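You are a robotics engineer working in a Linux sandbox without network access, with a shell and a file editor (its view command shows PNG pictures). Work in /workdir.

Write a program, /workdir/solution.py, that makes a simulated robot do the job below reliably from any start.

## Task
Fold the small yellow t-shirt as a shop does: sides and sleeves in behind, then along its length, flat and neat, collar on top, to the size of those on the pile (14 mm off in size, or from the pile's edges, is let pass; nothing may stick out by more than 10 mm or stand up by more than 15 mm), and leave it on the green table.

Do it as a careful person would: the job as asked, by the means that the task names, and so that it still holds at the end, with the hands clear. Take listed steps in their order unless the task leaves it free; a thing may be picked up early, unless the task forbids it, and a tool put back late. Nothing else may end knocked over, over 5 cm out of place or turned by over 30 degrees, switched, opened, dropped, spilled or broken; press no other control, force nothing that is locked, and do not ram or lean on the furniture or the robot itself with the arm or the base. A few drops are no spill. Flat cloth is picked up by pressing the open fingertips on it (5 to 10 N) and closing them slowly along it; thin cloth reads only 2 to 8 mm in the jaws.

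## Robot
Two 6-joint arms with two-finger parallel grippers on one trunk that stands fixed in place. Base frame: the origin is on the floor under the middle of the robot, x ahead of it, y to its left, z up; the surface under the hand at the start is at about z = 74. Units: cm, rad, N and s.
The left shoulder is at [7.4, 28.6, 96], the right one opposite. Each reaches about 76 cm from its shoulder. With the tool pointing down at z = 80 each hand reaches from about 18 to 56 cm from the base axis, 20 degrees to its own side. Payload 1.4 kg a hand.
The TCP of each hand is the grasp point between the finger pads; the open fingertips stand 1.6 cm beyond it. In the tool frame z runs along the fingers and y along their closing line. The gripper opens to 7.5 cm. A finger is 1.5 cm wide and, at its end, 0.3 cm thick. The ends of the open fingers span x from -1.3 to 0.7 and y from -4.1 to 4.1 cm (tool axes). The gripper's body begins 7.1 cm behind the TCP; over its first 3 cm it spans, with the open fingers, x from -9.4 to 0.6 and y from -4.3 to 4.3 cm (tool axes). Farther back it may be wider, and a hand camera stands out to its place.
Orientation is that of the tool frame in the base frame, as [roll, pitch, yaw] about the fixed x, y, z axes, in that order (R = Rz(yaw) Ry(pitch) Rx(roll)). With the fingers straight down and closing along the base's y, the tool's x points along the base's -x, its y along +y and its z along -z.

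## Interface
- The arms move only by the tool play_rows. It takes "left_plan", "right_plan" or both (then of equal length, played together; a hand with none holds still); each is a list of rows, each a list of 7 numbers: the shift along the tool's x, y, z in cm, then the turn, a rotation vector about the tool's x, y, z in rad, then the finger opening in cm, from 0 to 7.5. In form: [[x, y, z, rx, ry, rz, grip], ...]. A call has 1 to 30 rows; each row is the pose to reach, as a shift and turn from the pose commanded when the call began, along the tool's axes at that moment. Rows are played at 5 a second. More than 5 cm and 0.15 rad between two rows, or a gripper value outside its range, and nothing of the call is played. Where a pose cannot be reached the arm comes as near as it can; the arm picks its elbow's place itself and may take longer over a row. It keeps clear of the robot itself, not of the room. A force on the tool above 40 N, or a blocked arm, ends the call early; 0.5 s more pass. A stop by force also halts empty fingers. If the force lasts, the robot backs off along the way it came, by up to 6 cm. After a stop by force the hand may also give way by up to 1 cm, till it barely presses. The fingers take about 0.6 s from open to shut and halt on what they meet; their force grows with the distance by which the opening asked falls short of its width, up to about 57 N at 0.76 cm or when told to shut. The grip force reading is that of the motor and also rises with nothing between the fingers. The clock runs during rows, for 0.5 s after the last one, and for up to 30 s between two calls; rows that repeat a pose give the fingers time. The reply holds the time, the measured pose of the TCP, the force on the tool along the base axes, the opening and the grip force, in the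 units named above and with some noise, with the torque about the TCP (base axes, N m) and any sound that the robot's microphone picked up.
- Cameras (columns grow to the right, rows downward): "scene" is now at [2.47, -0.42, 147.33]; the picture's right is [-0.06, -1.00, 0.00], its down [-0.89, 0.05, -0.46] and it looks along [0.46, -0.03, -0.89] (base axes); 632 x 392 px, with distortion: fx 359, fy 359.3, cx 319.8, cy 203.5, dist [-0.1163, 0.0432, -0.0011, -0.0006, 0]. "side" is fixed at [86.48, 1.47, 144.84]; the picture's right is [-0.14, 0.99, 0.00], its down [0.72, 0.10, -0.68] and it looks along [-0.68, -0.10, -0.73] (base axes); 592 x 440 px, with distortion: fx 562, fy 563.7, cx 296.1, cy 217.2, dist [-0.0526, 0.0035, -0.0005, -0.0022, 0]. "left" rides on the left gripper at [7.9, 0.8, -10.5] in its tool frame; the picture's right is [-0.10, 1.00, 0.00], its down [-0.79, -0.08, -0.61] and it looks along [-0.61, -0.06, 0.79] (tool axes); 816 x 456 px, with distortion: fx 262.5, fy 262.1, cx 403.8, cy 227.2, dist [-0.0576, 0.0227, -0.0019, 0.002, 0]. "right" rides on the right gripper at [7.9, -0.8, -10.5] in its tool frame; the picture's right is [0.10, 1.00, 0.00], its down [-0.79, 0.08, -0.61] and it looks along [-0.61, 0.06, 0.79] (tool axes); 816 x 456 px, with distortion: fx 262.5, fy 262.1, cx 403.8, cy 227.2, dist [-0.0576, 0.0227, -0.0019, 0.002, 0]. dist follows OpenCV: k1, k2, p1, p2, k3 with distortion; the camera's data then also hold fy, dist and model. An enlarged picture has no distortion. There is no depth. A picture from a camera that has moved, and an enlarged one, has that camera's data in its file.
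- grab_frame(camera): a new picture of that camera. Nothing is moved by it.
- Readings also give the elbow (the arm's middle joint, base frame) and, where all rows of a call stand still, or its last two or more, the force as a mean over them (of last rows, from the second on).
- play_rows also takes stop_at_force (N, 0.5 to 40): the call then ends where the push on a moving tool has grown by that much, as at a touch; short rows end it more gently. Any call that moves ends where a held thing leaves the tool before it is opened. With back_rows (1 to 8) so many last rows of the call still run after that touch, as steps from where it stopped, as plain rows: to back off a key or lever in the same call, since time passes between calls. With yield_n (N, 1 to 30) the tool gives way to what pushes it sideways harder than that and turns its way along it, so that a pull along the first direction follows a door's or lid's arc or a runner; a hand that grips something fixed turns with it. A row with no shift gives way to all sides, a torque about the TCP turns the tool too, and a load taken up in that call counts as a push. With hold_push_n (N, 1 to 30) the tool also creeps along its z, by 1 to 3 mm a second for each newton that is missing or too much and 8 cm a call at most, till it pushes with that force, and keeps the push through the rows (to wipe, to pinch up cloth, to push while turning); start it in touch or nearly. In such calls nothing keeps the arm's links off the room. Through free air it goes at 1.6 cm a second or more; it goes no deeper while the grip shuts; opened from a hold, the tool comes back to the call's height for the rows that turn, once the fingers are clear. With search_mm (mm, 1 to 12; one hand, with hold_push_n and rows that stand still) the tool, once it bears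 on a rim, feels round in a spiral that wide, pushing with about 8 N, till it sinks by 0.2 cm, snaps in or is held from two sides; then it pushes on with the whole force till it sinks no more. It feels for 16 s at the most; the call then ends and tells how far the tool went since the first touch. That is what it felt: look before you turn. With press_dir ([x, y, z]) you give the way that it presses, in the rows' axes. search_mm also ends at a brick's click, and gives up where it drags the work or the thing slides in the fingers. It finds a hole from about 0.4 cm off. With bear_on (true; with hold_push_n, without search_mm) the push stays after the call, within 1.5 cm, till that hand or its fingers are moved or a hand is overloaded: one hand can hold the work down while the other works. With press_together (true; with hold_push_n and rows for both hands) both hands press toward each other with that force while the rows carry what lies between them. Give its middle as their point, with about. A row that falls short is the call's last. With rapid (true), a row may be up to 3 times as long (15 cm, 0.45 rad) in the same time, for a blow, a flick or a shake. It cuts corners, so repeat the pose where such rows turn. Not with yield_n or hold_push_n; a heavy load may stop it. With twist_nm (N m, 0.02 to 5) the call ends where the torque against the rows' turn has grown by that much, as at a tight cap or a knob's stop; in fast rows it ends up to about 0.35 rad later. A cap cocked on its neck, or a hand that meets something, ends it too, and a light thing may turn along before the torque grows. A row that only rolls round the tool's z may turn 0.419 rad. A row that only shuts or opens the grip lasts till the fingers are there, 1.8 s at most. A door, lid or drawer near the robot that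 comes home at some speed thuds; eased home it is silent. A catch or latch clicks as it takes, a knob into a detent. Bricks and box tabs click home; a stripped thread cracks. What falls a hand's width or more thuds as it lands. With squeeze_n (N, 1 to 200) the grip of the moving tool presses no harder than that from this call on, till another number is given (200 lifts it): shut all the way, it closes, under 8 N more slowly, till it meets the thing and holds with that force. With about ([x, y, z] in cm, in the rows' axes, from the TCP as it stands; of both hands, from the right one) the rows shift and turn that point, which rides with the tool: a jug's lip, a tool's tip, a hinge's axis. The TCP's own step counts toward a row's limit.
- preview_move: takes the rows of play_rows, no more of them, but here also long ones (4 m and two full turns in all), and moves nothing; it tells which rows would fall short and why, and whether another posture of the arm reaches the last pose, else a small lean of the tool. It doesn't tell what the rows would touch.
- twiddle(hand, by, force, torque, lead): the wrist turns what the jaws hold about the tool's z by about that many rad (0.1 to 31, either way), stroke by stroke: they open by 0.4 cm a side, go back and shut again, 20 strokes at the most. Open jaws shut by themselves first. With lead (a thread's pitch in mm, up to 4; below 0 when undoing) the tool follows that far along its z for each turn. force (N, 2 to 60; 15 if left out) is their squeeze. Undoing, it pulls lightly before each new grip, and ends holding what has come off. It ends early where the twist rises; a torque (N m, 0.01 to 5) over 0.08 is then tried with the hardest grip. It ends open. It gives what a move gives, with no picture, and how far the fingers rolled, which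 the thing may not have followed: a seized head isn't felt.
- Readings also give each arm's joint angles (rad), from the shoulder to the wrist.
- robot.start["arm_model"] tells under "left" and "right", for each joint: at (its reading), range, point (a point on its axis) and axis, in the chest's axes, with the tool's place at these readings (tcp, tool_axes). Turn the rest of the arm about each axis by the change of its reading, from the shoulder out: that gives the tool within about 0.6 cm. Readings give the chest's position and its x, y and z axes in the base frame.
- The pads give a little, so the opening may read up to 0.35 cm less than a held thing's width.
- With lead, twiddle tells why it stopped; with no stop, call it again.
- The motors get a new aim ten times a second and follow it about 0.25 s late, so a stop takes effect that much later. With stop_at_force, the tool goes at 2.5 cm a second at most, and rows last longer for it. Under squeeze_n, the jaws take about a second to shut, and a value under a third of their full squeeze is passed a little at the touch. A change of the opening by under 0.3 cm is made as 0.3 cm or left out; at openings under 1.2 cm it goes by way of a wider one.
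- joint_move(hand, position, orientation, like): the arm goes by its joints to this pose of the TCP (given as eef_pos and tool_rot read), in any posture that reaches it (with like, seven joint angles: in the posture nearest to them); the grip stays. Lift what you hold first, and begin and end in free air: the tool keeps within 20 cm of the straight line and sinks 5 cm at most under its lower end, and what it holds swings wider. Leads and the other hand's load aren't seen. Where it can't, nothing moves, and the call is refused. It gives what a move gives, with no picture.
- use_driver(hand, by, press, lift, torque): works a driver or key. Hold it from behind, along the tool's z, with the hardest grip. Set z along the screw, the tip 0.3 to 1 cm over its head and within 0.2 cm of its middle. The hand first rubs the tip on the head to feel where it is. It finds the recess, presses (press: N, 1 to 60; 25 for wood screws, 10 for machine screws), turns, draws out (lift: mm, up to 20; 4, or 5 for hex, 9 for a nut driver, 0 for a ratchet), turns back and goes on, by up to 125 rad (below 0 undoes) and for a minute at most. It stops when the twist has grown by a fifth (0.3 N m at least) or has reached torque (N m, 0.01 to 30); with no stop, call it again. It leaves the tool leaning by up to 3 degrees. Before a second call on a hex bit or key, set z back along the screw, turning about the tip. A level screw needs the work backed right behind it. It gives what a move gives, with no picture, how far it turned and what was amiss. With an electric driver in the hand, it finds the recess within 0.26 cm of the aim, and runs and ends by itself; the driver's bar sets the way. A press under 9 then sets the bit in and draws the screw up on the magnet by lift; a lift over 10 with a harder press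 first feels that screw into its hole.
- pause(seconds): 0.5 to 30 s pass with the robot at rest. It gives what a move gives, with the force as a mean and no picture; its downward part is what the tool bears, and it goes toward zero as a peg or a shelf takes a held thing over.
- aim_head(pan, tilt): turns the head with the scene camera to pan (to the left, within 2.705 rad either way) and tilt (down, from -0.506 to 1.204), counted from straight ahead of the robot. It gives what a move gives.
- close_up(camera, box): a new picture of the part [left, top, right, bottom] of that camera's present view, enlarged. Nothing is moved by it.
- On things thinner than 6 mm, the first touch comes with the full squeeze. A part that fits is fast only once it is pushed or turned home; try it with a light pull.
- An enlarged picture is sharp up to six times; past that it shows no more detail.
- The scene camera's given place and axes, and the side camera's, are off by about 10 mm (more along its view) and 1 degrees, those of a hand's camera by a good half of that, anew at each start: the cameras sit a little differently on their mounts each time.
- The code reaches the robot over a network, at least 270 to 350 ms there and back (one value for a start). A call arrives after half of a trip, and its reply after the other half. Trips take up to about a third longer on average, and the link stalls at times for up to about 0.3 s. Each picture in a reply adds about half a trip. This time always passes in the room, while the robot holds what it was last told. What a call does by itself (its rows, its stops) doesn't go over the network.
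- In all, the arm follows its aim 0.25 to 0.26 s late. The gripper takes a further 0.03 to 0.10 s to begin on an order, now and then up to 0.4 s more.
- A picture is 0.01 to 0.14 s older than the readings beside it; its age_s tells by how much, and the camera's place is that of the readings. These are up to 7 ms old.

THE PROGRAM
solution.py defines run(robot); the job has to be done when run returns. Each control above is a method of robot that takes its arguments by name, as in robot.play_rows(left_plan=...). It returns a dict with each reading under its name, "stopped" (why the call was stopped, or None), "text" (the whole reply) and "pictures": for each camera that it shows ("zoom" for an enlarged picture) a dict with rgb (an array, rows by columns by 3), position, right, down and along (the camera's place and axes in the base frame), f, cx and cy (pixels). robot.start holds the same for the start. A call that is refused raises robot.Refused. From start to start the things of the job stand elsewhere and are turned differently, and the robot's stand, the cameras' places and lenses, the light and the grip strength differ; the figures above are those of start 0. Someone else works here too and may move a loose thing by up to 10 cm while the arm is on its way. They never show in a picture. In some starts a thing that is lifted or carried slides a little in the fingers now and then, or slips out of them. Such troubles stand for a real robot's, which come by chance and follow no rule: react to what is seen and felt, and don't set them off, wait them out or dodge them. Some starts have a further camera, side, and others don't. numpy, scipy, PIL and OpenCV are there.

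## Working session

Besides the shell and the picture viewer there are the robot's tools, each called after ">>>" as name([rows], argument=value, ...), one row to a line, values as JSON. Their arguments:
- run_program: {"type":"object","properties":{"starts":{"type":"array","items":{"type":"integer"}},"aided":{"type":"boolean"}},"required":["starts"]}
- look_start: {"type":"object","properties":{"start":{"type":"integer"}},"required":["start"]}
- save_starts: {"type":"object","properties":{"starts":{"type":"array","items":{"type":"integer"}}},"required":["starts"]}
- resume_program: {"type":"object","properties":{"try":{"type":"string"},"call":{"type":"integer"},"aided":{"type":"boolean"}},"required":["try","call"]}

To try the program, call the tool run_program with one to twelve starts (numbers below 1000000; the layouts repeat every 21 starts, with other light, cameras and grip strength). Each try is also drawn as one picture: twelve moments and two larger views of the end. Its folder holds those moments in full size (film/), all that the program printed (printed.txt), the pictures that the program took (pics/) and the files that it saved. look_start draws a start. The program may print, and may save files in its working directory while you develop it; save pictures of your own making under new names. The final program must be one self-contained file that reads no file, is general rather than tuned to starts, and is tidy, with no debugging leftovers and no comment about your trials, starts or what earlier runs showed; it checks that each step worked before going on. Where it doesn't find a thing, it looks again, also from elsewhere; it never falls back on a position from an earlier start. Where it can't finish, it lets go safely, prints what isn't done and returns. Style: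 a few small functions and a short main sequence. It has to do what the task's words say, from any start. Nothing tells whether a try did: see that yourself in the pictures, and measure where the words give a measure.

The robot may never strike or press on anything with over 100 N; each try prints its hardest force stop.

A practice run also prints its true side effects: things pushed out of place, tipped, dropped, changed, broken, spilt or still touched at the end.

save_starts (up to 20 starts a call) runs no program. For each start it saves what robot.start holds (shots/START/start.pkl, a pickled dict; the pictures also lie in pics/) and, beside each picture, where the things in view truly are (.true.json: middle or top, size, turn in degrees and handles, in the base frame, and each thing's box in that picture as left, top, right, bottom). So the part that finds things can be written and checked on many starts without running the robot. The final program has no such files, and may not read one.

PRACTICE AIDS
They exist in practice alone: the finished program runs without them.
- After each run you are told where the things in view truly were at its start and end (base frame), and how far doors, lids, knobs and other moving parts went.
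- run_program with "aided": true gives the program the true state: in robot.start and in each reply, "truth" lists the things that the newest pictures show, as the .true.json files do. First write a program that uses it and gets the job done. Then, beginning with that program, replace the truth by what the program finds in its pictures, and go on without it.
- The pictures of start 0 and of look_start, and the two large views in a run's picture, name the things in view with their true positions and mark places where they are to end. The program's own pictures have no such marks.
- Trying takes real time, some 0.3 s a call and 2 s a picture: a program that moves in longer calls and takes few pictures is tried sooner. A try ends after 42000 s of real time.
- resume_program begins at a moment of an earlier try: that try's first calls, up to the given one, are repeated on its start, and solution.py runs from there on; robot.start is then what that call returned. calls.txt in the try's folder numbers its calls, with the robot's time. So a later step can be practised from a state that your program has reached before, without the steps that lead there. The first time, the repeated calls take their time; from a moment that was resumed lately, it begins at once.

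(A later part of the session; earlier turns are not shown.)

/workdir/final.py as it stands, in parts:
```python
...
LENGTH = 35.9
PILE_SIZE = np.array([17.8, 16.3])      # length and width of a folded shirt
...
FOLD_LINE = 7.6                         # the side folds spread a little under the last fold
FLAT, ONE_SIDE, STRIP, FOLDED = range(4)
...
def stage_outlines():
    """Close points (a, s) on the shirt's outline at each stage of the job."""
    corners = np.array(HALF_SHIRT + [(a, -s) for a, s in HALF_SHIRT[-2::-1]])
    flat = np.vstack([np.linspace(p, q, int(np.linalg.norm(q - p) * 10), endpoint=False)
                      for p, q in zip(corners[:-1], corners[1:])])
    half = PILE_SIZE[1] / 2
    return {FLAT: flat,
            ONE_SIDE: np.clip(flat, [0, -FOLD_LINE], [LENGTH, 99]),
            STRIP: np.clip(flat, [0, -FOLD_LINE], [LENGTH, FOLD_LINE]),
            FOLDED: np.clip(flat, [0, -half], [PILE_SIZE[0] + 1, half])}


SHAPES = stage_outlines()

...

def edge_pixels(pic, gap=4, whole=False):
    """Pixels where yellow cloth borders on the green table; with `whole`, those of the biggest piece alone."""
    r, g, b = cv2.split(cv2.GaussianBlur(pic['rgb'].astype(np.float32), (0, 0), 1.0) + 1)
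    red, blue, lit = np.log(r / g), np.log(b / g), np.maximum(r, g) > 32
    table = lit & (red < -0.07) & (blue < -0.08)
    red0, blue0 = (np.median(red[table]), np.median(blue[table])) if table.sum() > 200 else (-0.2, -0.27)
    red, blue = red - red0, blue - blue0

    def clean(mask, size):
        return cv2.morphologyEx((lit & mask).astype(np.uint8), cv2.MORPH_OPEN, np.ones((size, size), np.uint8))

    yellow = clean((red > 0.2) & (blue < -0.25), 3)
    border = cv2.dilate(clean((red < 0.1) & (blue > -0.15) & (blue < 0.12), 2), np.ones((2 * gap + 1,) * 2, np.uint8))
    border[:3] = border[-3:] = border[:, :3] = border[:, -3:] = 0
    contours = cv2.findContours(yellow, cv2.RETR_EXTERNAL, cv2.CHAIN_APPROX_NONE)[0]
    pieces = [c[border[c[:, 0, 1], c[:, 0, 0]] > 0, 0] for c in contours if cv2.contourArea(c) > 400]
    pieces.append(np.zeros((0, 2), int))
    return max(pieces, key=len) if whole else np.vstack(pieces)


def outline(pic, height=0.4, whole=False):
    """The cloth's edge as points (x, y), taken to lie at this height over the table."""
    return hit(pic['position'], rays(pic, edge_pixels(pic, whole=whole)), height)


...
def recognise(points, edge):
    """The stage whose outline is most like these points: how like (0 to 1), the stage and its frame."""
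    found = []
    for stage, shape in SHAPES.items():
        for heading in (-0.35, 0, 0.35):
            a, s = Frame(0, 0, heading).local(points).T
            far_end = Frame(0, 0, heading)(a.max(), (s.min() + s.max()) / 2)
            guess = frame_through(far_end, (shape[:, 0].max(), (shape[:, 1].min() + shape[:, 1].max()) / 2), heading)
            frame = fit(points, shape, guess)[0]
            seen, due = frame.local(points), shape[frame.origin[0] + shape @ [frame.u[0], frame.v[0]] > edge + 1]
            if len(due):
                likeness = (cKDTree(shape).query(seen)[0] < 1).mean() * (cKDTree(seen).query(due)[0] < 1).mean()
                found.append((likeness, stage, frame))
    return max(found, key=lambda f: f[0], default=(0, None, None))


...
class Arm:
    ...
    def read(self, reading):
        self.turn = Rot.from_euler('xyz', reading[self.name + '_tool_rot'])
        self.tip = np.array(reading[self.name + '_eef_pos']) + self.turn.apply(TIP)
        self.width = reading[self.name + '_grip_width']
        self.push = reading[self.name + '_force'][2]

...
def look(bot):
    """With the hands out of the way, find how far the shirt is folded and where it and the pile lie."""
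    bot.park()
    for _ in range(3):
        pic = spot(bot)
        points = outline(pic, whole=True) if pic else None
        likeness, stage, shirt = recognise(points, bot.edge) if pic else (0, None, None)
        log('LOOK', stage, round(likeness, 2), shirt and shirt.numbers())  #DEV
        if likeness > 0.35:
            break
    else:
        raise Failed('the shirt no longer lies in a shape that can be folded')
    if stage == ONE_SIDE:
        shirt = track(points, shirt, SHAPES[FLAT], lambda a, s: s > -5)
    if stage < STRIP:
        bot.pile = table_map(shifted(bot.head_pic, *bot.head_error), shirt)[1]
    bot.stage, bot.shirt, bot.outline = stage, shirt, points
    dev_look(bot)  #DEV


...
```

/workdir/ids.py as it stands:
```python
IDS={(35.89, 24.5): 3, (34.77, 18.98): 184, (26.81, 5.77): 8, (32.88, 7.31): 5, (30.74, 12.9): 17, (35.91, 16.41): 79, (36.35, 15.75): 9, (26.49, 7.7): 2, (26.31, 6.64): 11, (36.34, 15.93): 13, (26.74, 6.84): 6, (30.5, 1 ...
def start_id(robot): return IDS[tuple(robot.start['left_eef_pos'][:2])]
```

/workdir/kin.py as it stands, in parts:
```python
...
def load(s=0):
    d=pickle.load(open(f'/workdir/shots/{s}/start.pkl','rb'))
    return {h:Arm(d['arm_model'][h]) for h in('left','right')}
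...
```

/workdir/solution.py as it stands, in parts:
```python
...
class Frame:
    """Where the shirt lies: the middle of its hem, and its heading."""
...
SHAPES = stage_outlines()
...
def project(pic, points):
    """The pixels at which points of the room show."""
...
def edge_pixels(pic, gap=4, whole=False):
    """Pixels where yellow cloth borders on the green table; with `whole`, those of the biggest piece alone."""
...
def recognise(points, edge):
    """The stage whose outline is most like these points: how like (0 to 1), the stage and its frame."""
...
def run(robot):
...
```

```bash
        lean = np.clip(0.05 * (ahead - bot.shirt.origin[0]), 0, 0.45)
        frames = [shirt.toward(Frame(ahead, 0, 0), part, (LENGTH, 0)) for part in (0.5, 1)]
        carry(bot, {arm: [(f(*holds[arm], height), shoulder_turn(arm, f, 0, lean * height / 5))
                          for f, height in zip(frames, (4, 5))] for arm in bot.arms}, 1.5)
        points = bot.view(goal)
        a, s = goal.local(points).T
        if (np.abs(s) < 6).sum() < 20:
            raise Upset('the hem does not show')
        guess = Frame(*goal(np.percentile(a[np.abs(s) < 6], 10), 0)[:2], shirt.heading / 2)
        shirt = track(points, guess, SHAPES[STRIP], lambda a, s: a < 13)
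        short = goal.origin[0] - shirt.origin[0]
        log('   HEM', shirt.numbers(), 'short', round(short, 1), *[shirt.local(arm.place()) - holds[arm] for arm in bot.arms])  #DEV
        if short < 0.7:
            break
        ahead += short + 0.3
    return shirt, shirt.local(points)


def side_lengths(points, shirt):
    """The folded shirt's length on the left and on the right, from points taken at the fold's height."""
    a, s = shirt.local(points).T
    far = (a > 13) & (a < 26) & (np.abs(s) < 6)
    if far.sum() < 20 or np.ptp(s[far]) < 6:
        return None
    return dict(zip(SIDE, np.polyval(np.polyfit(s[far], a[far], 1), [5.7, -5.7])))


def fold_length(bot):
    """Bring the shoulders over onto the hem, and steer each hand so that the fold comes square."""
    shirt = bot.shirt
    bot.go({arm: [([41, shirt(5, 11 * arm.side)[1], TABLE + 11], shoulder_turn(arm, shirt, 1, 0.45), 4.5)]
            for arm in bot.arms}, 4.5)
    for arm in bot.arms:
        bot.sight(arm)
    landing = {arm: (arm.offset, arm.twist) for arm in bot.arms}
    holds = take_shoulders(bot)
    shirt, shape = draw_out(bot, holds)
    ends = {arm: LENGTH + 0.9 - holds[arm][0] for arm in bot.arms}

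    def pose(arm, a, height, part=1.0):
        return shirt(a, holds[arm][1], height), shoulder_turn(arm, shirt, part, 0.15 + 0.3 * part)

    for arm in bot.arms:
        arm.offset, arm.twist = (arm.offset + landing[arm][0]) / 2, landing[arm][1]
    apex = VAR['apex']  #DEV
    carry(bot, {arm: [pose(arm, holds[arm][0] - 7, 8, 0.45), pose(arm, 18, apex, 0.8)] for arm in bot.arms}, 2.0)
    dev_side(bot, shirt(15, 0), 'top', 22)  #DEV
    for arm in bot.arms:
        arm.offset = landing[arm][0]
    carry(bot, {arm: [pose(arm, ends[arm] + 7, apex * 0.93)] for arm in bot.arms}, 2.0)
    shirt = track(bot.view(shirt), shirt, shape, lambda a, s: a < 6)
    for short, height in ((3.5, apex * 0.7), (1.3, 4.0), (0, 2.6)):
        carry(bot, {arm: [pose(arm, ends[arm] + short, height)] for arm in bot.arms}, 1.5, fine=True)
        pic = bot.zoom(shirt(10, 0), 18)
        shirt = track(outline(pic), shirt, shape, lambda a, s: a < 4)
        lengths = side_lengths(outline(pic, 1.9), shirt)
        log('   LAND', short, lengths and np.array([*lengths.values()]), *[shirt.local(arm.place()) - [ends[arm], holds[arm][1]] for arm in bot.arms], np.array([arm.place()[2] - TABLE for arm in bot.arms]))  #DEV
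        if lengths and short < 2:
            for arm in bot.arms:
                ends[arm] -= np.clip(VAR['gain'] * (lengths[arm.name] - np.mean([*lengths.values()])), -0.6, 0.6)
    bot.settle({arm: pose(arm, ends[arm], 2.6) for arm in bot.arms})
    dev_held(bot, shirt, shape)  #DEV
    ways = {}
    for arm in bot.arms:
        out = -shoulder_turn(arm, shirt, 1, 0.45).apply([0, arm.side, 0]) * LEVEL
        out /= np.linalg.norm(out)
        ways[arm] = [(0.3 * UP, 1.0), (0.6 * UP + 0.5 * out, 1.6), (0.9 * UP + 5 * out, 1.6), (7 * (UP + out), 1.6)]
    bot.by(ways, 2.3)


def folded_size(bot):
    """Length and width of the folded shirt."""
    pic = bot.zoom(bot.shirt(9, 0), 15)
    low, high = (bot.shirt.local(outline(pic, height, whole=True)) for height in (0.4, 2.2))
    return np.array([np.percentile(high[:, 0], 97) - np.percentile(low[:, 0], 3), np.ptp(low[:, 1]) - 0.3])


def fold(bot):
    """Do what the shirt needs next, till it is folded."""
    slides = 0
    for _ in range(14):
        look(bot)
        if bot.stage == FOLDED:
            return
        try:
            meet(bot)
            if slides < 2 and not lies_ready(bot):
                slides += 1
                bring(bot)
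            elif bot.stage == STRIP:
                slides = 0
                fold_length(bot)
            else:
                slides = 0
                fold_side(bot, -1 if bot.stage == FLAT else 1)
        except Upset as upset:
            print(f'Looking again: {upset}.')
            log('UPSET', upset)  #DEV
            let_go(bot)
    raise Failed('the folds did not succeed')


def run(robot):
    bot = Bot(robot)
    dev_begin(bot)  #DEV
    try:
        survey(bot)
        fold(bot)
        dev_end(bot)  #DEV
        size = folded_size(bot)
        if np.abs(size - PILE_SIZE).max() > LEEWAY:
            raise Failed(f'the shirt is folded, but to {size[0]:.1f} x {size[1]:.1f} cm, not to the size of the pile')
        print(f'Folded to {size[0]:.1f} x {size[1]:.1f} cm.')
    except (Failed, robot.Refused) as reason:
        let_go(bot)
        print(f'Not done: {reason}.')
E
cat > dev.py <<'E'


# ---- DEV
import time, sys, pickle
np.set_printoptions(precision=2, suppress=True)
T0=time.time(); VAR={}; CNT=[0]; LAST={}
def log(*a):
    with open('log.txt','a') as f: print(*a,file=f)
def ortho(p,c,half=30,res=0.1,z=TABLE+0.3):
    s=np.arange(half,-half,-res); X,Y=np.meshgrid(c[0]+s,c[1]+s,indexing='ij')
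    uv=project(p,np.stack([X,Y,np.full_like(X,z)],-1)).astype(np.float32)
    return cv2.remap(np.ascontiguousarray(p['rgb']),uv[...,0],uv[...,1],cv2.INTER_LINEAR)
def save(im,name):
    CNT[0]+=1; cv2.imwrite(f'v{CNT[0]:02d}_{name}.png',np.ascontiguousarray(im[...,::-1]))
def dev_move(b,parts,r,cut):
    f=sys._getframe(2); names=[]
    while f and len(names)<3: names.append(f.f_code.co_name); f=f.f_back
    tag=[n for n in names if n not in('go','by','carry')][0]
    for a in parts: log(f"[{r['t']:.0f}s/{time.time()-T0:.0f}] {tag} {a.name[0]} tip {a.place()} F {r[a.name+'_force']} w {a.width}")
    if cut: log('      !',[l for l in r['text'].split('\n') if not l.startswith(('left_','right_','t:','chest','head','left joints','right joints'))])
def dev_zoom(b,r,c,half):
    LAST['pic']=shifted(r['pictures']['zoom'],*b.head_error); LAST['c']=c; LAST['half']=half
    LAST['truth']=[{k:o[k] for k in o if k not in('name','box','centre')} for o in r.get('truth') or [] if 'yellow' in o['name']]
    who=sys._getframe(2).f_code.co_name
    if who=='view': who=sys._getframe(3).f_code.co_name
    if who in('fold_length','draw_out'): LAST[who]=LAST.get(who,0)+1; keep(f'{who[-3:]}{LAST[who]}')
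def keep(name,res=0.1):
    save(ortho(LAST['pic'],LAST['c'],LAST['half'],res),name)
    for t in LAST['truth']: log('   truth',name,t)
def dev_look(b):
    k=LAST['n',b.stage]=LAST.get(('n',b.stage),-1)+1; name='FHSE'[b.stage]+str(k); keep(name)
    log('   AT',name,b.shirt.numbers(),'pile',b.pile and round(b.pile,1))
    if b.stage in(1,2):
        for sd in(-1,1)[:b.stage]: fold_at_hem(b.outline,b.shirt,sd)
        if k==0: dev_side(b,b.shirt(24,0),name+'_side')
def dev_side(b,c,name,half=14):
    if 'side' not in b.robot.start['pictures']: return
    p=b.robot.start['pictures']['side']; u,v=project(p,c); k=half*p['f']/np.linalg.norm(c-p['position'])
    box=[int(max(0,u-k)),int(max(0,v-k)),int(min(p['rgb'].shape[1],u+k)),int(min(p['rgb'].shape[0],v+k))]
    if min(box[2]-box[0],box[3]-box[1])>30: save(b.robot.close_up(camera='side',box=box)['pictures']['zoom']['rgb'],name)
def dev_held(b,F,shape):
    p=b.zoom(F(10,0),18); keep('held'); F=track(outline(p),F,shape,lambda a,s:a<4); log('   HELDEND',side_lengths(outline(p,1.9),F))
def dev_result(b,name):
    size=folded_size(b); keep(name,0.05); log('   SIZE',name,'len',size[0].round(1),'hem 0 wid',size[1].round(1),side_lengths(outline(LAST['pic'],1.9),b.shirt)); dev_side(b,b.shirt(9,0),name+'_side',16)
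    F=b.shirt; arm=b.right; pics=[]
    for a,s in((10,-2.5),(10,2.5),(6,2.5)):
        b.go({arm:[(F(a,s,17),tool(F.heading,0),7.5)]},4.5); p=b.grab('right'); uv=project(p,[F(i,j)-arm.offset for i in(-3,22) for j in(-12,12)])
        lo=np.clip(uv.min(0),0,[700,400]); hi=np.clip(uv.max(0),50,[816,456])
        z=b.robot.close_up(camera='right',box=[int(v) for v in(*lo,*hi)])['pictures']['zoom']
        z=shifted(z,arm.tip,np.r_[arm.offset,arm.twist.as_rotvec()]); pics.append({k:z[k] for k in('rgb','position','right','down','along','f','cx','cy')})
    pickle.dump((F.numbers(),pics),open(name+'.pkl','wb'))
def dev_pat(b,spots,w=7.5,deep=0.0):
    F=b.shirt; arm=b.right
    for a,s in spots:
        P=F(a,s); R=tool(F.heading,least_tilt('right',P,F.heading))
        b.go({arm:[(P+UP*9,R,w),(P+UP*4.5,R)]},4); b.go({arm:[(P+UP*2,R),(P+(backward(R)-UP)*deep,R)]},1,fine=True); b.go({arm:[(arm.place()+UP*2,R),(arm.place()+UP*8,R)]},2,fine=False)
def dev_end(b):
    dev_result(b,'E')
    if VAR.get('pat'):
        dev_pat(b,VAR['pat'],VAR.get('patw',7.5),VAR.get('deep',0.0)); look(b); dev_result(b,'P'); b.park()
    else: b.park()
def dev_begin(b):
    VAR.update(variant(start_id(b.robot))); log('VAR',VAR)
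E
cat > exp.py <<'E'
def variant(s):
    i=[1,0,5,3,15,7,6,13,19,17,10,11].index(s)
    return dict(aside=[0,0.7][i%2],apex=[8,10,12][i%3],gain=[0,1.2][i//6],pat=[[(15.5,-2.6),(15.5,2.6)],[(3.5,-2.2),(3.5,2.2)]][i//2%2],deep=0.3)
E
cat > mk.sh <<'E'
#!/bin/bash
cd /workdir
if [ "$1" = dev ]; then cat final.py dev.py ids.py exp.py > solution.py; else grep -v '#DEV$' final.py > solution.py; fi
python3 -m py_compile solution.py
E
./mk.sh dev; wc -l final.py; cat > tmp/t1.py <<'E'
import pickle,glob,time,os,sys
sys.path.insert(0,'/workdir'); os.chdir('/workdir/tmp')
import solution as S, numpy as np
old={}; exec(open('/workdir/lib.py').read(),old)
rng=np.random.default_rng(0); e=0
for i in range(200):
    h=['left','right'][i%2]; tip=np.array([rng.uniform(30,68),rng.uniform(-30,10),rng.uniform(74,90)]); az,t=rng.uniform(-1,1),rng.uniform(0,.6)
    R=S.tool(az,t); e=max(e,(R.inv()*old['tool'](az,t)).magnitude(),abs(S.reach_margin(h,tip,R)[0]-old['slack'](h,tip,R)[0]),(S.eased(h,tip,R).inv()*old['eased'](h,tip,R)).magnitude())
print('diff',e)
for d in sorted(glob.glob('/workdir/shots/*'))[:40:3]:
    st=pickle.load(open(d+'/start.pkl','rb')); p=st['pictures']['side']; t=time.time()
    P=S.outline(p,whole=True); r=S.recognise(P,-np.inf); print(d[-4:],len(P),len(old['outline'](p,one=True)),round(r[0],2),r[1],r[2].numbers(),round(time.time()-t,2),np.abs(S.project(p,[[40,-10,74]])-old['project'](p,[[40,-10,74]])).max(),S.table_map(p,r[2]),old['table_map'](p,old['Frame'](*r[2].numbers()))[0])
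E
python3 tmp/t1.py
```

```text
823 final.py
diff 1.3322676295501878e-15
ts/0 574 574 0.71 0 [ 32.5  -24.29   0.1 ] 0.76 0.0 (np.float64(29.19741348829542), np.float64(-50.351346292064164)) 29.030096578883782
/100 533 533 0.72 0 [ 32.61 -11.49  -0.03] 0.71 0.0 (np.float64(31.559166720625054), np.float64(-44.41423386550156)) 31.707868903269908
/121 514 514 0.69 0 [ 30.79 -11.29  -0.01] 0.72 0.0 (np.float64(29.486063786555757), None) 29.567443513411657
/142 517 517 0.68 0 [ 31.58 -11.45  -0.01] 0.74 0.0 (np.float64(30.281775635178942), None) 30.196670959701347
/163 486 486 0.67 0 [ 31.06 -11.76  -0.  ] 0.59 0.0 (np.float64(29.759197318173516), None) 29.71127028718683
/184 587 587 0.76 0 [ 31.62 -11.17  -0.01] 0.77 0.0 (np.float64(30.323340101395925), None) 30.168593547899054
/205 765 765 1.0 0 [ 30.41 -10.41  -0.02] 0.64 0.0 (np.float64(29.856937016403744), np.float64(-41.86484918884304)) 29.85367202308768
/268 614 614 0.78 0 [ 30.27 -11.95  -0.01] 0.48 0.0 (np.float64(28.970900163269963), None) 28.908609778861344
ts/4 248 248 0.35 0 [ 31.22 -24.16   0.12] 0.44 0.0 (np.float64(38.42260903612673), None) 38.4374264743
ts/6 671 671 0.84 0 [ 40.58 -25.92   0.24] 0.54 0.0 (np.float64(35.52539061283132), np.float64(-48.995338363813914)) 35.6490420842752
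ts/8 583 583 0.79 0 [ 28.14 -18.49  -0.17] 0.71 0.0 (np.float64(23.586826827119022), np.float64(-55.96372026579918)) 23.61255521736447
```

```bash
cd /workdir; cat > tmp/t2.py <<'E'
import pickle,glob,time,os,sys,cv2
sys.path.insert(0,'/workdir'); os.chdir('/workdir/tmp')
import solution as S, numpy as np
for nm,res in (('A',.1),('R',.1),('B',.1),('L',.1),('C',.1),('E',.05)):
    out=[]
    for s in [1,0,5,3,15,7,6,13,19,17,10,11]:
        im=cv2.imread(glob.glob(f'/workdir/runs/017_start{s}/v[0-9][0-9]_{nm}.png')[0])[...,::-1]; n=im.shape[0]
        px=S.edge_pixels({'rgb':im},whole=True); P=np.c_[44+(n/2-px[:,1])*res,(n/2-px[:,0])*res]
        edge={5:32.4,6:32.7,10:36.1,11:33.9,3:31.2,7:30.8,13:30.3,17:30.1}.get(s,20) if nm=='C' else 0
        r=S.recognise(P,edge); out.append(f'{r[1]}:{r[0]:.2f}'+(f'({r[2].origin[0]:.1f},{r[2].heading:.2f})' if nm=='C' else ''))
    print(nm,*out)
E
python3 tmp/t2.py
cat > tmp/mock.py <<'E'
"""kinematic mock with a drawn shirt: catches run-time errors only"""
import pickle,os,sys,cv2,numpy as np
sys.path.insert(0,'/workdir'); os.chdir('/workdir/tmp'); open('log.txt','w').close()
import solution as S
from scipy.spatial.transform import Rotation as Rot
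class M:
    class Refused(Exception): pass
    def __init__(m,n):
        m.start=pickle.load(open(f'/workdir/shots/{n}/start.pkl','rb')); st=m.start; m.t=0
        m.p={h:[np.array(st[h+'_eef_pos']),Rot.from_euler('xyz',st[h+'_tool_rot']),7.5] for h in S.SIDE}
        m.cam={h:(m.p[h][1].inv().apply(st['pictures'][h]['position']-m.p[h][0]),[m.p[h][1].inv().apply(st['pictures'][h][k]) for k in('right','down','along')]) for h in S.SIDE}
        m.F=S.Frame(36,-12,0.2); m.stage=0; m.edge=33.5; m.scene=dict(st['pictures']['scene'])
    def draw(m,p,W,H):
        im=np.zeros((H,W,3),np.uint8); im[:]=(120,80,70)
        def poly(P,c):
            P=np.array(P); P=P[(P-p['position'])@p['along']>3]
            if len(P)>2: cv2.fillPoly(im,[np.clip(S.project({**p,'dist':None},P),-5000,5000).astype(np.int32)],c)
        e=m.edge-1.45; poly(np.vstack([np.linspace(a,b,60) for a,b in zip([[e,30,74],[95,30,74],[95,-80,74],[e,-80,74]],[[95,30,74],[95,-80,74],[e,-80,74],[e,30,74]])]),(100,130,100))
        poly([[40,-48,77],[56,-48,77],[56,-65,77],[40,-65,77]],(90,140,170))
        poly([m.F(a,s,0.4) for a,s in S.SHAPES[m.stage]],(220,170,50)); return {**p,'rgb':im,'dist':None,'fy':p['f']}
    def camera(m,c):
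        if c in('scene','side'): return m.scene if c=='scene' else m.start['pictures']['side']
        P,R,_=m.p[c]; o,ax=m.cam[c]; return {**m.start['pictures'][c],'position':P+R.apply(o),**{k:R.apply(a) for k,a in zip(('right','down','along'),ax)}}
    def grab_frame(m,camera):
        p=m.camera(camera); return {'pictures':{camera:m.draw(p,*p['rgb'].shape[1::-1])}}
    def close_up(m,camera,box):
        p=m.camera(camera); k=800/(box[2]-box[0]); q={**p,'f':p['f']*k,'cx':(p['cx']-box[0])*k,'cy':(p['cy']-box[1])*k}
        return {'pictures':{'zoom':m.draw(q,800,int((box[3]-box[1])*k))}}
    def aim_head(m,pan,tilt):
        R=Rot.from_euler('ZY',[pan,tilt]); m.scene.update(right=R.apply([0,-1,0]),down=R.apply([0,0,-1]),along=R.apply([1,0,0]))
    def play_rows(m,**kw):
        for h in S.SIDE:
            rows=kw.get(h+'_plan')
            if not rows: continue
            assert 1<=len(rows)<=30; A=np.array([[0]*7]+rows); assert np.linalg.norm(np.diff(A[:,:3],axis=0),axis=1).max()<5,A
            assert max((Rot.from_rotvec(a[3:6]).inv()*Rot.from_rotvec(b[3:6])).magnitude() for a,b in zip(A,A[1:]))<.15
            P,R,_=m.p[h]; r=np.array(rows[-1]); m.p[h]=[P+R.apply(r[:3]),R*Rot.from_rotvec(r[3:6]),max(r[6],0.1)]
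        m.t+=len(rows or kw['left_plan'])*.2+1; out={'stopped':None,'text':'','t':m.t}
        for h,(P,R,w) in m.p.items(): out.update({h+'_eef_pos':list(P),h+'_tool_rot':list(R.as_euler('xyz')),h+'_grip_width':w,h+'_force':[0,0,7 if P[2]<76 else 0]})
        return out
m=M(5)
def after(name,f):
    g=getattr(S,name)
    def w(*a,**k): r=g(*a,**k); f(*a); return r
    setattr(S,name,w)
def before(name,f):
    g=getattr(S,name)
    def w(*a,**k): f(*a); return g(*a,**k)
    setattr(S,name,w)
after('slide',lambda b,stops,*a:setattr(m,'F',stops[-1])); after('fold_side',lambda b,s:setattr(m,'stage',1 if s<0 else 2))
before('draw_out',lambda b,h:setattr(m,'F',S.Frame(36,0,0))); after('draw_out',lambda b,h:setattr(m,'stage',3))
S.run(m); print(m.t)
E
python3 tmp/mock.py; grep -v "^\[" tmp/log.txt | grep -vE "sight|prof|track" | cut -c1-150 | head -70
```

```text
A 0:0.74 0:0.92 0:0.88 0:1.00 0:1.00 0:1.00 0:0.98 0:1.00 0:1.00 0:0.96 0:1.00 0:1.00
R 1:0.64 1:0.81 1:0.67 1:0.94 1:0.72 1:0.86 1:0.69 1:0.94 1:0.85 1:0.87 1:0.78 1:0.70
B 1:0.55 1:0.74 1:0.60 1:0.33 1:0.59 1:0.59 1:0.56 1:0.59 1:0.71 1:0.63 1:0.37 1:0.62
L 2:0.60 2:0.77 2:0.66 2:0.64 2:0.66 2:0.66 2:0.63 2:0.70 2:0.83 2:0.64 2:0.61 2:0.68
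C 2:0.77(27.8,-0.01) 2:0.72(27.7,-0.06) 2:0.63(27.6,-0.04) 2:0.64(27.4,-0.09) 2:0.80(27.9,-0.02) 2:0.81(27.4,-0.08) 2:0.98(27.9,-0.40) 2:0.87(27.1,-0.07) 2:0.94(28.6,-0.05) 2:0.77(28.1,-0.09) 2:0.66(27.9,0.00) 3:0.57(43.1,-0.01)
E 3:0.89 3:0.35 3:0.81 3:0.54 3:0.55 3:0.84 3:0.54 3:0.59 3:0.58 3:0.60 3:0.43 3:0.26
Not done: no flat yellow t-shirt is to be seen.
2.8
VAR {'aside': 0, 'apex': 12, 'gain': 0, 'pat': [(3.5, -2.2), (3.5, 2.2)], 'deep': 0.3}
SURVEY 0.14 0
SURVEY 0.17 0
SURVEY 0.17 1
SURVEY 0.26 2
```

```bash
cd /workdir; cat > tmp/t3.py <<'E'
import pickle,glob,time,os,sys,cv2
sys.path.insert(0,'/workdir'); os.chdir('/workdir/tmp')
import solution as S, numpy as np
ims=[]
for s,nm,res in ((1,'A',.1),(1,'R',.1),(3,'B',.1),(1,'L',.1),(11,'C',.1),(0,'E',.05),(11,'E',.05),(17,'E',.05)):
        im=cv2.imread(glob.glob(f'/workdir/runs/017_start{s}/v[0-9][0-9]_{nm}.png')[0])[...,::-1]; n=im.shape[0]
        px=S.edge_pixels({'rgb':im},whole=True); P=np.c_[44+(n/2-px[:,1])*res,(n/2-px[:,0])*res]
        r=S.recognise(P,33.9 if nm=='C' else 0); o=im[...,::-1].copy()
        for a,t in S.SHAPES[r[1]]: x,y,_=r[2](a,t); cv2.circle(o,(int(n/2-y/res),int(n/2-(x-44)/res)),1,(255,0,0),-1)
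        for u,v in px: cv2.circle(o,(int(u),int(v)),1,(0,0,255),-1)
        ims.append(cv2.resize(o,(400,400),interpolation=cv2.INTER_AREA))
cv2.imwrite('a.png',np.vstack([np.hstack(ims[:4]),np.hstack(ims[4:])]))
E
python3 tmp/t3.py
```

```text
(no output)
```

View /workdir/tmp/a.png

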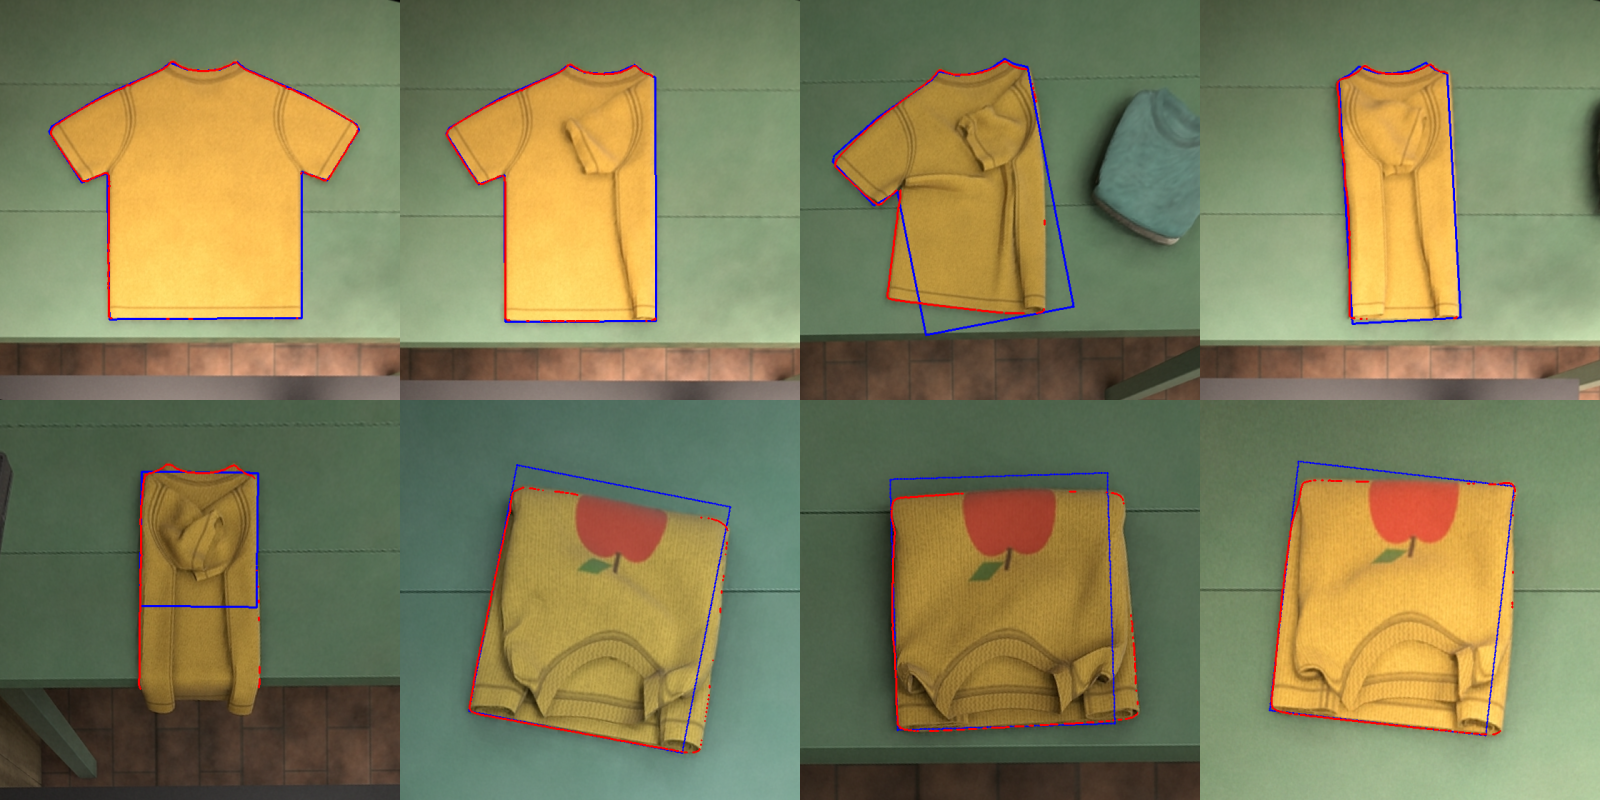

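```bash
cd /workdir; python3 - <<'E'
s=open('final.py').read()
s=s.replace("def edge_pixels(pic, gap=4,","def edge_pixels(pic, gap=8,")
old=s[s.index("    half = PILE_SIZE[1] / 2\n"):s.index("SHAPES = stage_outlines()")]
new='''    length, half = PILE_SIZE[0] + 0.7, PILE_SIZE[1] / 2
    limits = {FLAT: (LENGTH, -99, 99), ONE_SIDE: (LENGTH, -FOLD_LINE, 99), STRIP: (LENGTH, -FOLD_LINE, FOLD_LINE),
              FOLDED: (length, -half, half)}
    return {stage: np.unique(np.clip(flat, [0, right], [top, left]).round(1), axis=0)
            for stage, (top, right, left) in limits.items()}


'''
s=s.replace(old,new)
open('final.py','w').write(s)
E
./mk.sh dev; python3 tmp/t2.py; sed -i 's/^S.run(m); print(m.t)/try: S.run(m); print(m.t)\nfinally: cv2.imwrite("m.png",S.LAST["pic"]["rgb"][...,::-1])/' tmp/mock.py; python3 tmp/mock.py; grep -v "^\[" tmp/log.txt | grep -vE "sight|prof|track" | cut -c1-150 | head -70
```

```text
A 0:1.00 0:1.00 0:1.00 0:1.00 0:1.00 0:1.00 0:1.00 0:1.00 0:1.00 0:1.00 0:1.00 0:1.00
R 1:1.00 1:1.00 1:1.00 1:1.00 1:1.00 1:1.00 1:1.00 1:1.00 1:1.00 1:1.00 1:1.00 1:1.00
B 1:1.00 1:0.92 1:0.98 1:0.49 1:0.99 1:0.93 1:0.96 1:0.94 1:0.94 1:0.88 1:0.47 1:0.92
L 2:1.00 2:1.00 2:1.00 2:0.53 2:1.00 2:1.00 2:0.92 2:1.00 2:1.00 2:1.00 2:0.73 2:1.00
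C 2:0.92(28.3,-0.01) 2:0.78(27.8,-0.04) 2:0.93(27.6,-0.06) 2:0.62(27.4,-0.09) 2:0.98(27.8,-0.03) 2:1.00(27.4,-0.07) 2:1.00(28.0,-0.40) 2:1.00(27.1,-0.07) 2:1.00(28.6,-0.05) 2:1.00(28.2,-0.07) 2:0.82(27.8,-0.04) 2:0.66(27.2,-0.03)
E 3:0.93 3:0.76 3:0.93 3:0.81 3:0.76 3:0.78 3:0.38 3:0.65 3:0.91 3:0.93 3:0.40 3:0.71
Not done: no flat yellow t-shirt is to be seen.
2.8
VAR {'aside': 0, 'apex': 12, 'gain': 0, 'pat': [(3.5, -2.2), (3.5, 2.2)], 'deep': 0.3}
SURVEY 0.13 0
SURVEY 0.16 0
SURVEY 0.16 1
SURVEY 0.25 2
```

```bash
cd /workdir; python3 - <<'E'
s=open('final.py').read()
s=s.replace("""        points = outline(pic, whole=True) if pic else None
        likeness, stage, shirt = recognise(points, bot.edge) if pic else (0, None, None)
""","""        points = outline(pic, whole=True) if pic else np.zeros((0, 2))
        points = points[points[:, 0] > bot.edge - 0.5]
        likeness, stage, shirt = recognise(points, bot.edge)
""")
s=s.replace("""    found = []
    for stage, shape in SHAPES.items():""","""    found = []
    for stage, shape in SHAPES.items() if len(points) >= 100 else ():""")
open('final.py','w').write(s)
import cv2
im=cv2.imread('tmp/m.png'); print(im.shape, im[im.shape[0]//2,::100])
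E
sed -i 's/for a,s in S.SHAPES\[m.stage\]\]/for a,s in np.clip(ORD,[0,[-99,-7.6,-7.6,-8][m.stage]],[[99,99,99,18][m.stage],[99,99,7.6,8][m.stage]])]/; s/^class M:/ORD=np.array(S.HALF_SHIRT+[(a,-s) for a,s in S.HALF_SHIRT[::-1]]); ORD=np.vstack([np.linspace(a,b,20) for a,b in zip(ORD,ORD[1:])])\nclass M:/' tmp/mock.py; ./mk.sh dev; python3 tmp/mock.py;  grep -v "^\[" tmp/log.txt | grep -vE "sight|prof|track" | cut -c1-150 | head -70
```

```text
(676, 800, 3) [[ 70  80 120]
 [ 70  80 120]
 [ 70  80 120]
 [ 70  80 120]
 [ 70  80 120]
 [ 70  80 120]
 [ 70  80 120]
 [ 70  80 120]]
Not done: no flat yellow t-shirt is to be seen.
2.8
VAR {'aside': 0, 'apex': 12, 'gain': 0, 'pat': [(3.5, -2.2), (3.5, 2.2)], 'deep': 0.3}
SURVEY 0.12 0
SURVEY 0.17 0
SURVEY 0.16 1
SURVEY 0.24 2
```

```bash
cd /workdir; sed -i "s/q={\*\*p,'f':p\['f'\]\*k,/q={**p,'f':p['f']*k,'fy':p['f']*k,/" tmp/mock.py; python3 tmp/mock.py;  grep -v "^\[" tmp/log.txt | grep -vE "sight|prof|track" | cut -c1-150 | head -70
```

```text
Folded to 16.8 x 15.8 cm.
212.80000000000013
VAR {'aside': 0, 'apex': 12, 'gain': 0, 'pat': [(3.5, -2.2), (3.5, 2.2)], 'deep': 0.3}
SURVEY 1.0 0
   calib [ 0.14 -0.03 -0.2 ] [-0.1   0.   -0.05] 1.0 edge 33.7
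LOOK 0 1.0 [ 36.05 -11.98   0.2 ]
   AT F0 [ 36.05 -11.98   0.2 ] pile -47.2
   tipv left [-7.48 -0.82 12.2 ]
   tipv right [-7.48  0.78 12.01]
SLIDE [ 36.05 -11.98   0.2 ] to [ 34.75 -20.15   0.  ] tilt 0.25
   MISS [0.41 0.11 0.  ]
LOOK 0 1.0 [ 34.81 -20.1   -0.  ]
   AT F1 [ 34.81 -20.1   -0.  ] pile -47.0
FOLD -1 [0.4 0.5]
   MISS [1.52 0.73 0.  ]
   MISS [0.51 0.21 0.  ]
   TRY 0 ['right']
   PICK 25.39 19.61
   HELD 0.2 2.6 z 4.5 line 13.49
   HELD 1.6 2.11 z 4.5 line 13.49
   HELD 3.0 1.62 z 4.5 line 13.49
   HELD 4.4 1.13 z 4.5 line 13.49
   HELD 5.8 0.64 z 4.5 line 13.49
   HELD 7.2 0.15 z 4.5 line 13.49
LOOK 1 1.0 [ 34.8  -20.12   0.  ]
   AT H0 [ 34.8  -20.11   0.  ] pile -47.0
SLIDE [ 34.8  -20.11   0.  ] to [ 34.75 -28.01   0.  ] tilt 0.1
   MISS [0.12 0.   0.  ]
LOOK 1 1.0 [ 34.82 -27.95  -0.  ]
   AT H1 [ 34.82 -27.93   0.  ] pile -47.1
FOLD 1 [0.5 0.4]
   MISS [ 2.04 -0.15  0.  ]
   MISS [0.6  0.04 0.  ]
   TRY 0 ['right']
   PICK 24.8 19.36
   HELD 0.2 2.6 z 5.2 line 13.47
   HELD 1.6 2.11 z 5.2 line 13.47
   HELD 3.0 1.62 z 5.2 line 13.47
   HELD 4.4 1.13 z 5.2 line 13.47
   HELD 5.8 0.64 z 5.2 line 13.47
   HELD 7.2 0.15 z 5.2 line 13.47
LOOK 2 1.0 [ 34.81 -27.93  -0.  ]
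   AT S0 [ 34.81 -27.93  -0.  ] pile -47.1
SLIDE [ 34.81 -27.93  -0.  ] to [27.  0. -0.] tilt 0.4
   MISS [ 0.51 -0.    0.  ]
LOOK 2 1.0 [27.1   0.03 -0.  ]
   AT S1 [27.1   0.03 -0.  ] pile -47.1
   MISS [ 2.39 -3.23  0.  ] [ 2.36  2.68 -0.  ]
   MISS [ 1.23 -1.1   0.  ] [ 1.    1.03 -0.  ]
   TRY 0 ['left', 'right']
   CORNERS [34.31  7.02] [34.37 -6.98] PICK [31.39  6.71] [31.68 -6.59]
   HEM [36.06  0.01 -0.  ] short -0.3 [-1.12  0.02] [-1.1   0.02]
   LAND 3.5 [16.96 16.95] [ 3.5  -0.18] [ 3.51 -0.18] [8.4 8.4]
   LAND 1.3 [16.95 16.96] [1.29 0.01] [1.31 0.01] [4. 4.]
   LAND 0 [16.95 16.96] [0. 0.] [-0.  0.] [2.6 2.6]
   HELDEND {'left': np.float64(16.951900043497705), 'right': np.float64(16.958390775668324)}
LOOK 3 1.0 [35.95  0.01 -0.  ]
   AT E0 [35.95  0.01 -0.  ] pile -47.1
   SIZE E len 16.8 hem 0 wid 15.8 {'left': np.float64(17.046113605608266), 'right': np.float64(17.07085095166865)}
LOOK 3 1.0 [35.95  0.01 -0.  ]
   AT E1 [35.95  0.01 -0.  ] pile -47.1
   SIZE P len 16.8 hem 0 wid 15.8 {'left': np.float64(17.046113605608266), 'right': np.float64(17.07085095166865)}
```

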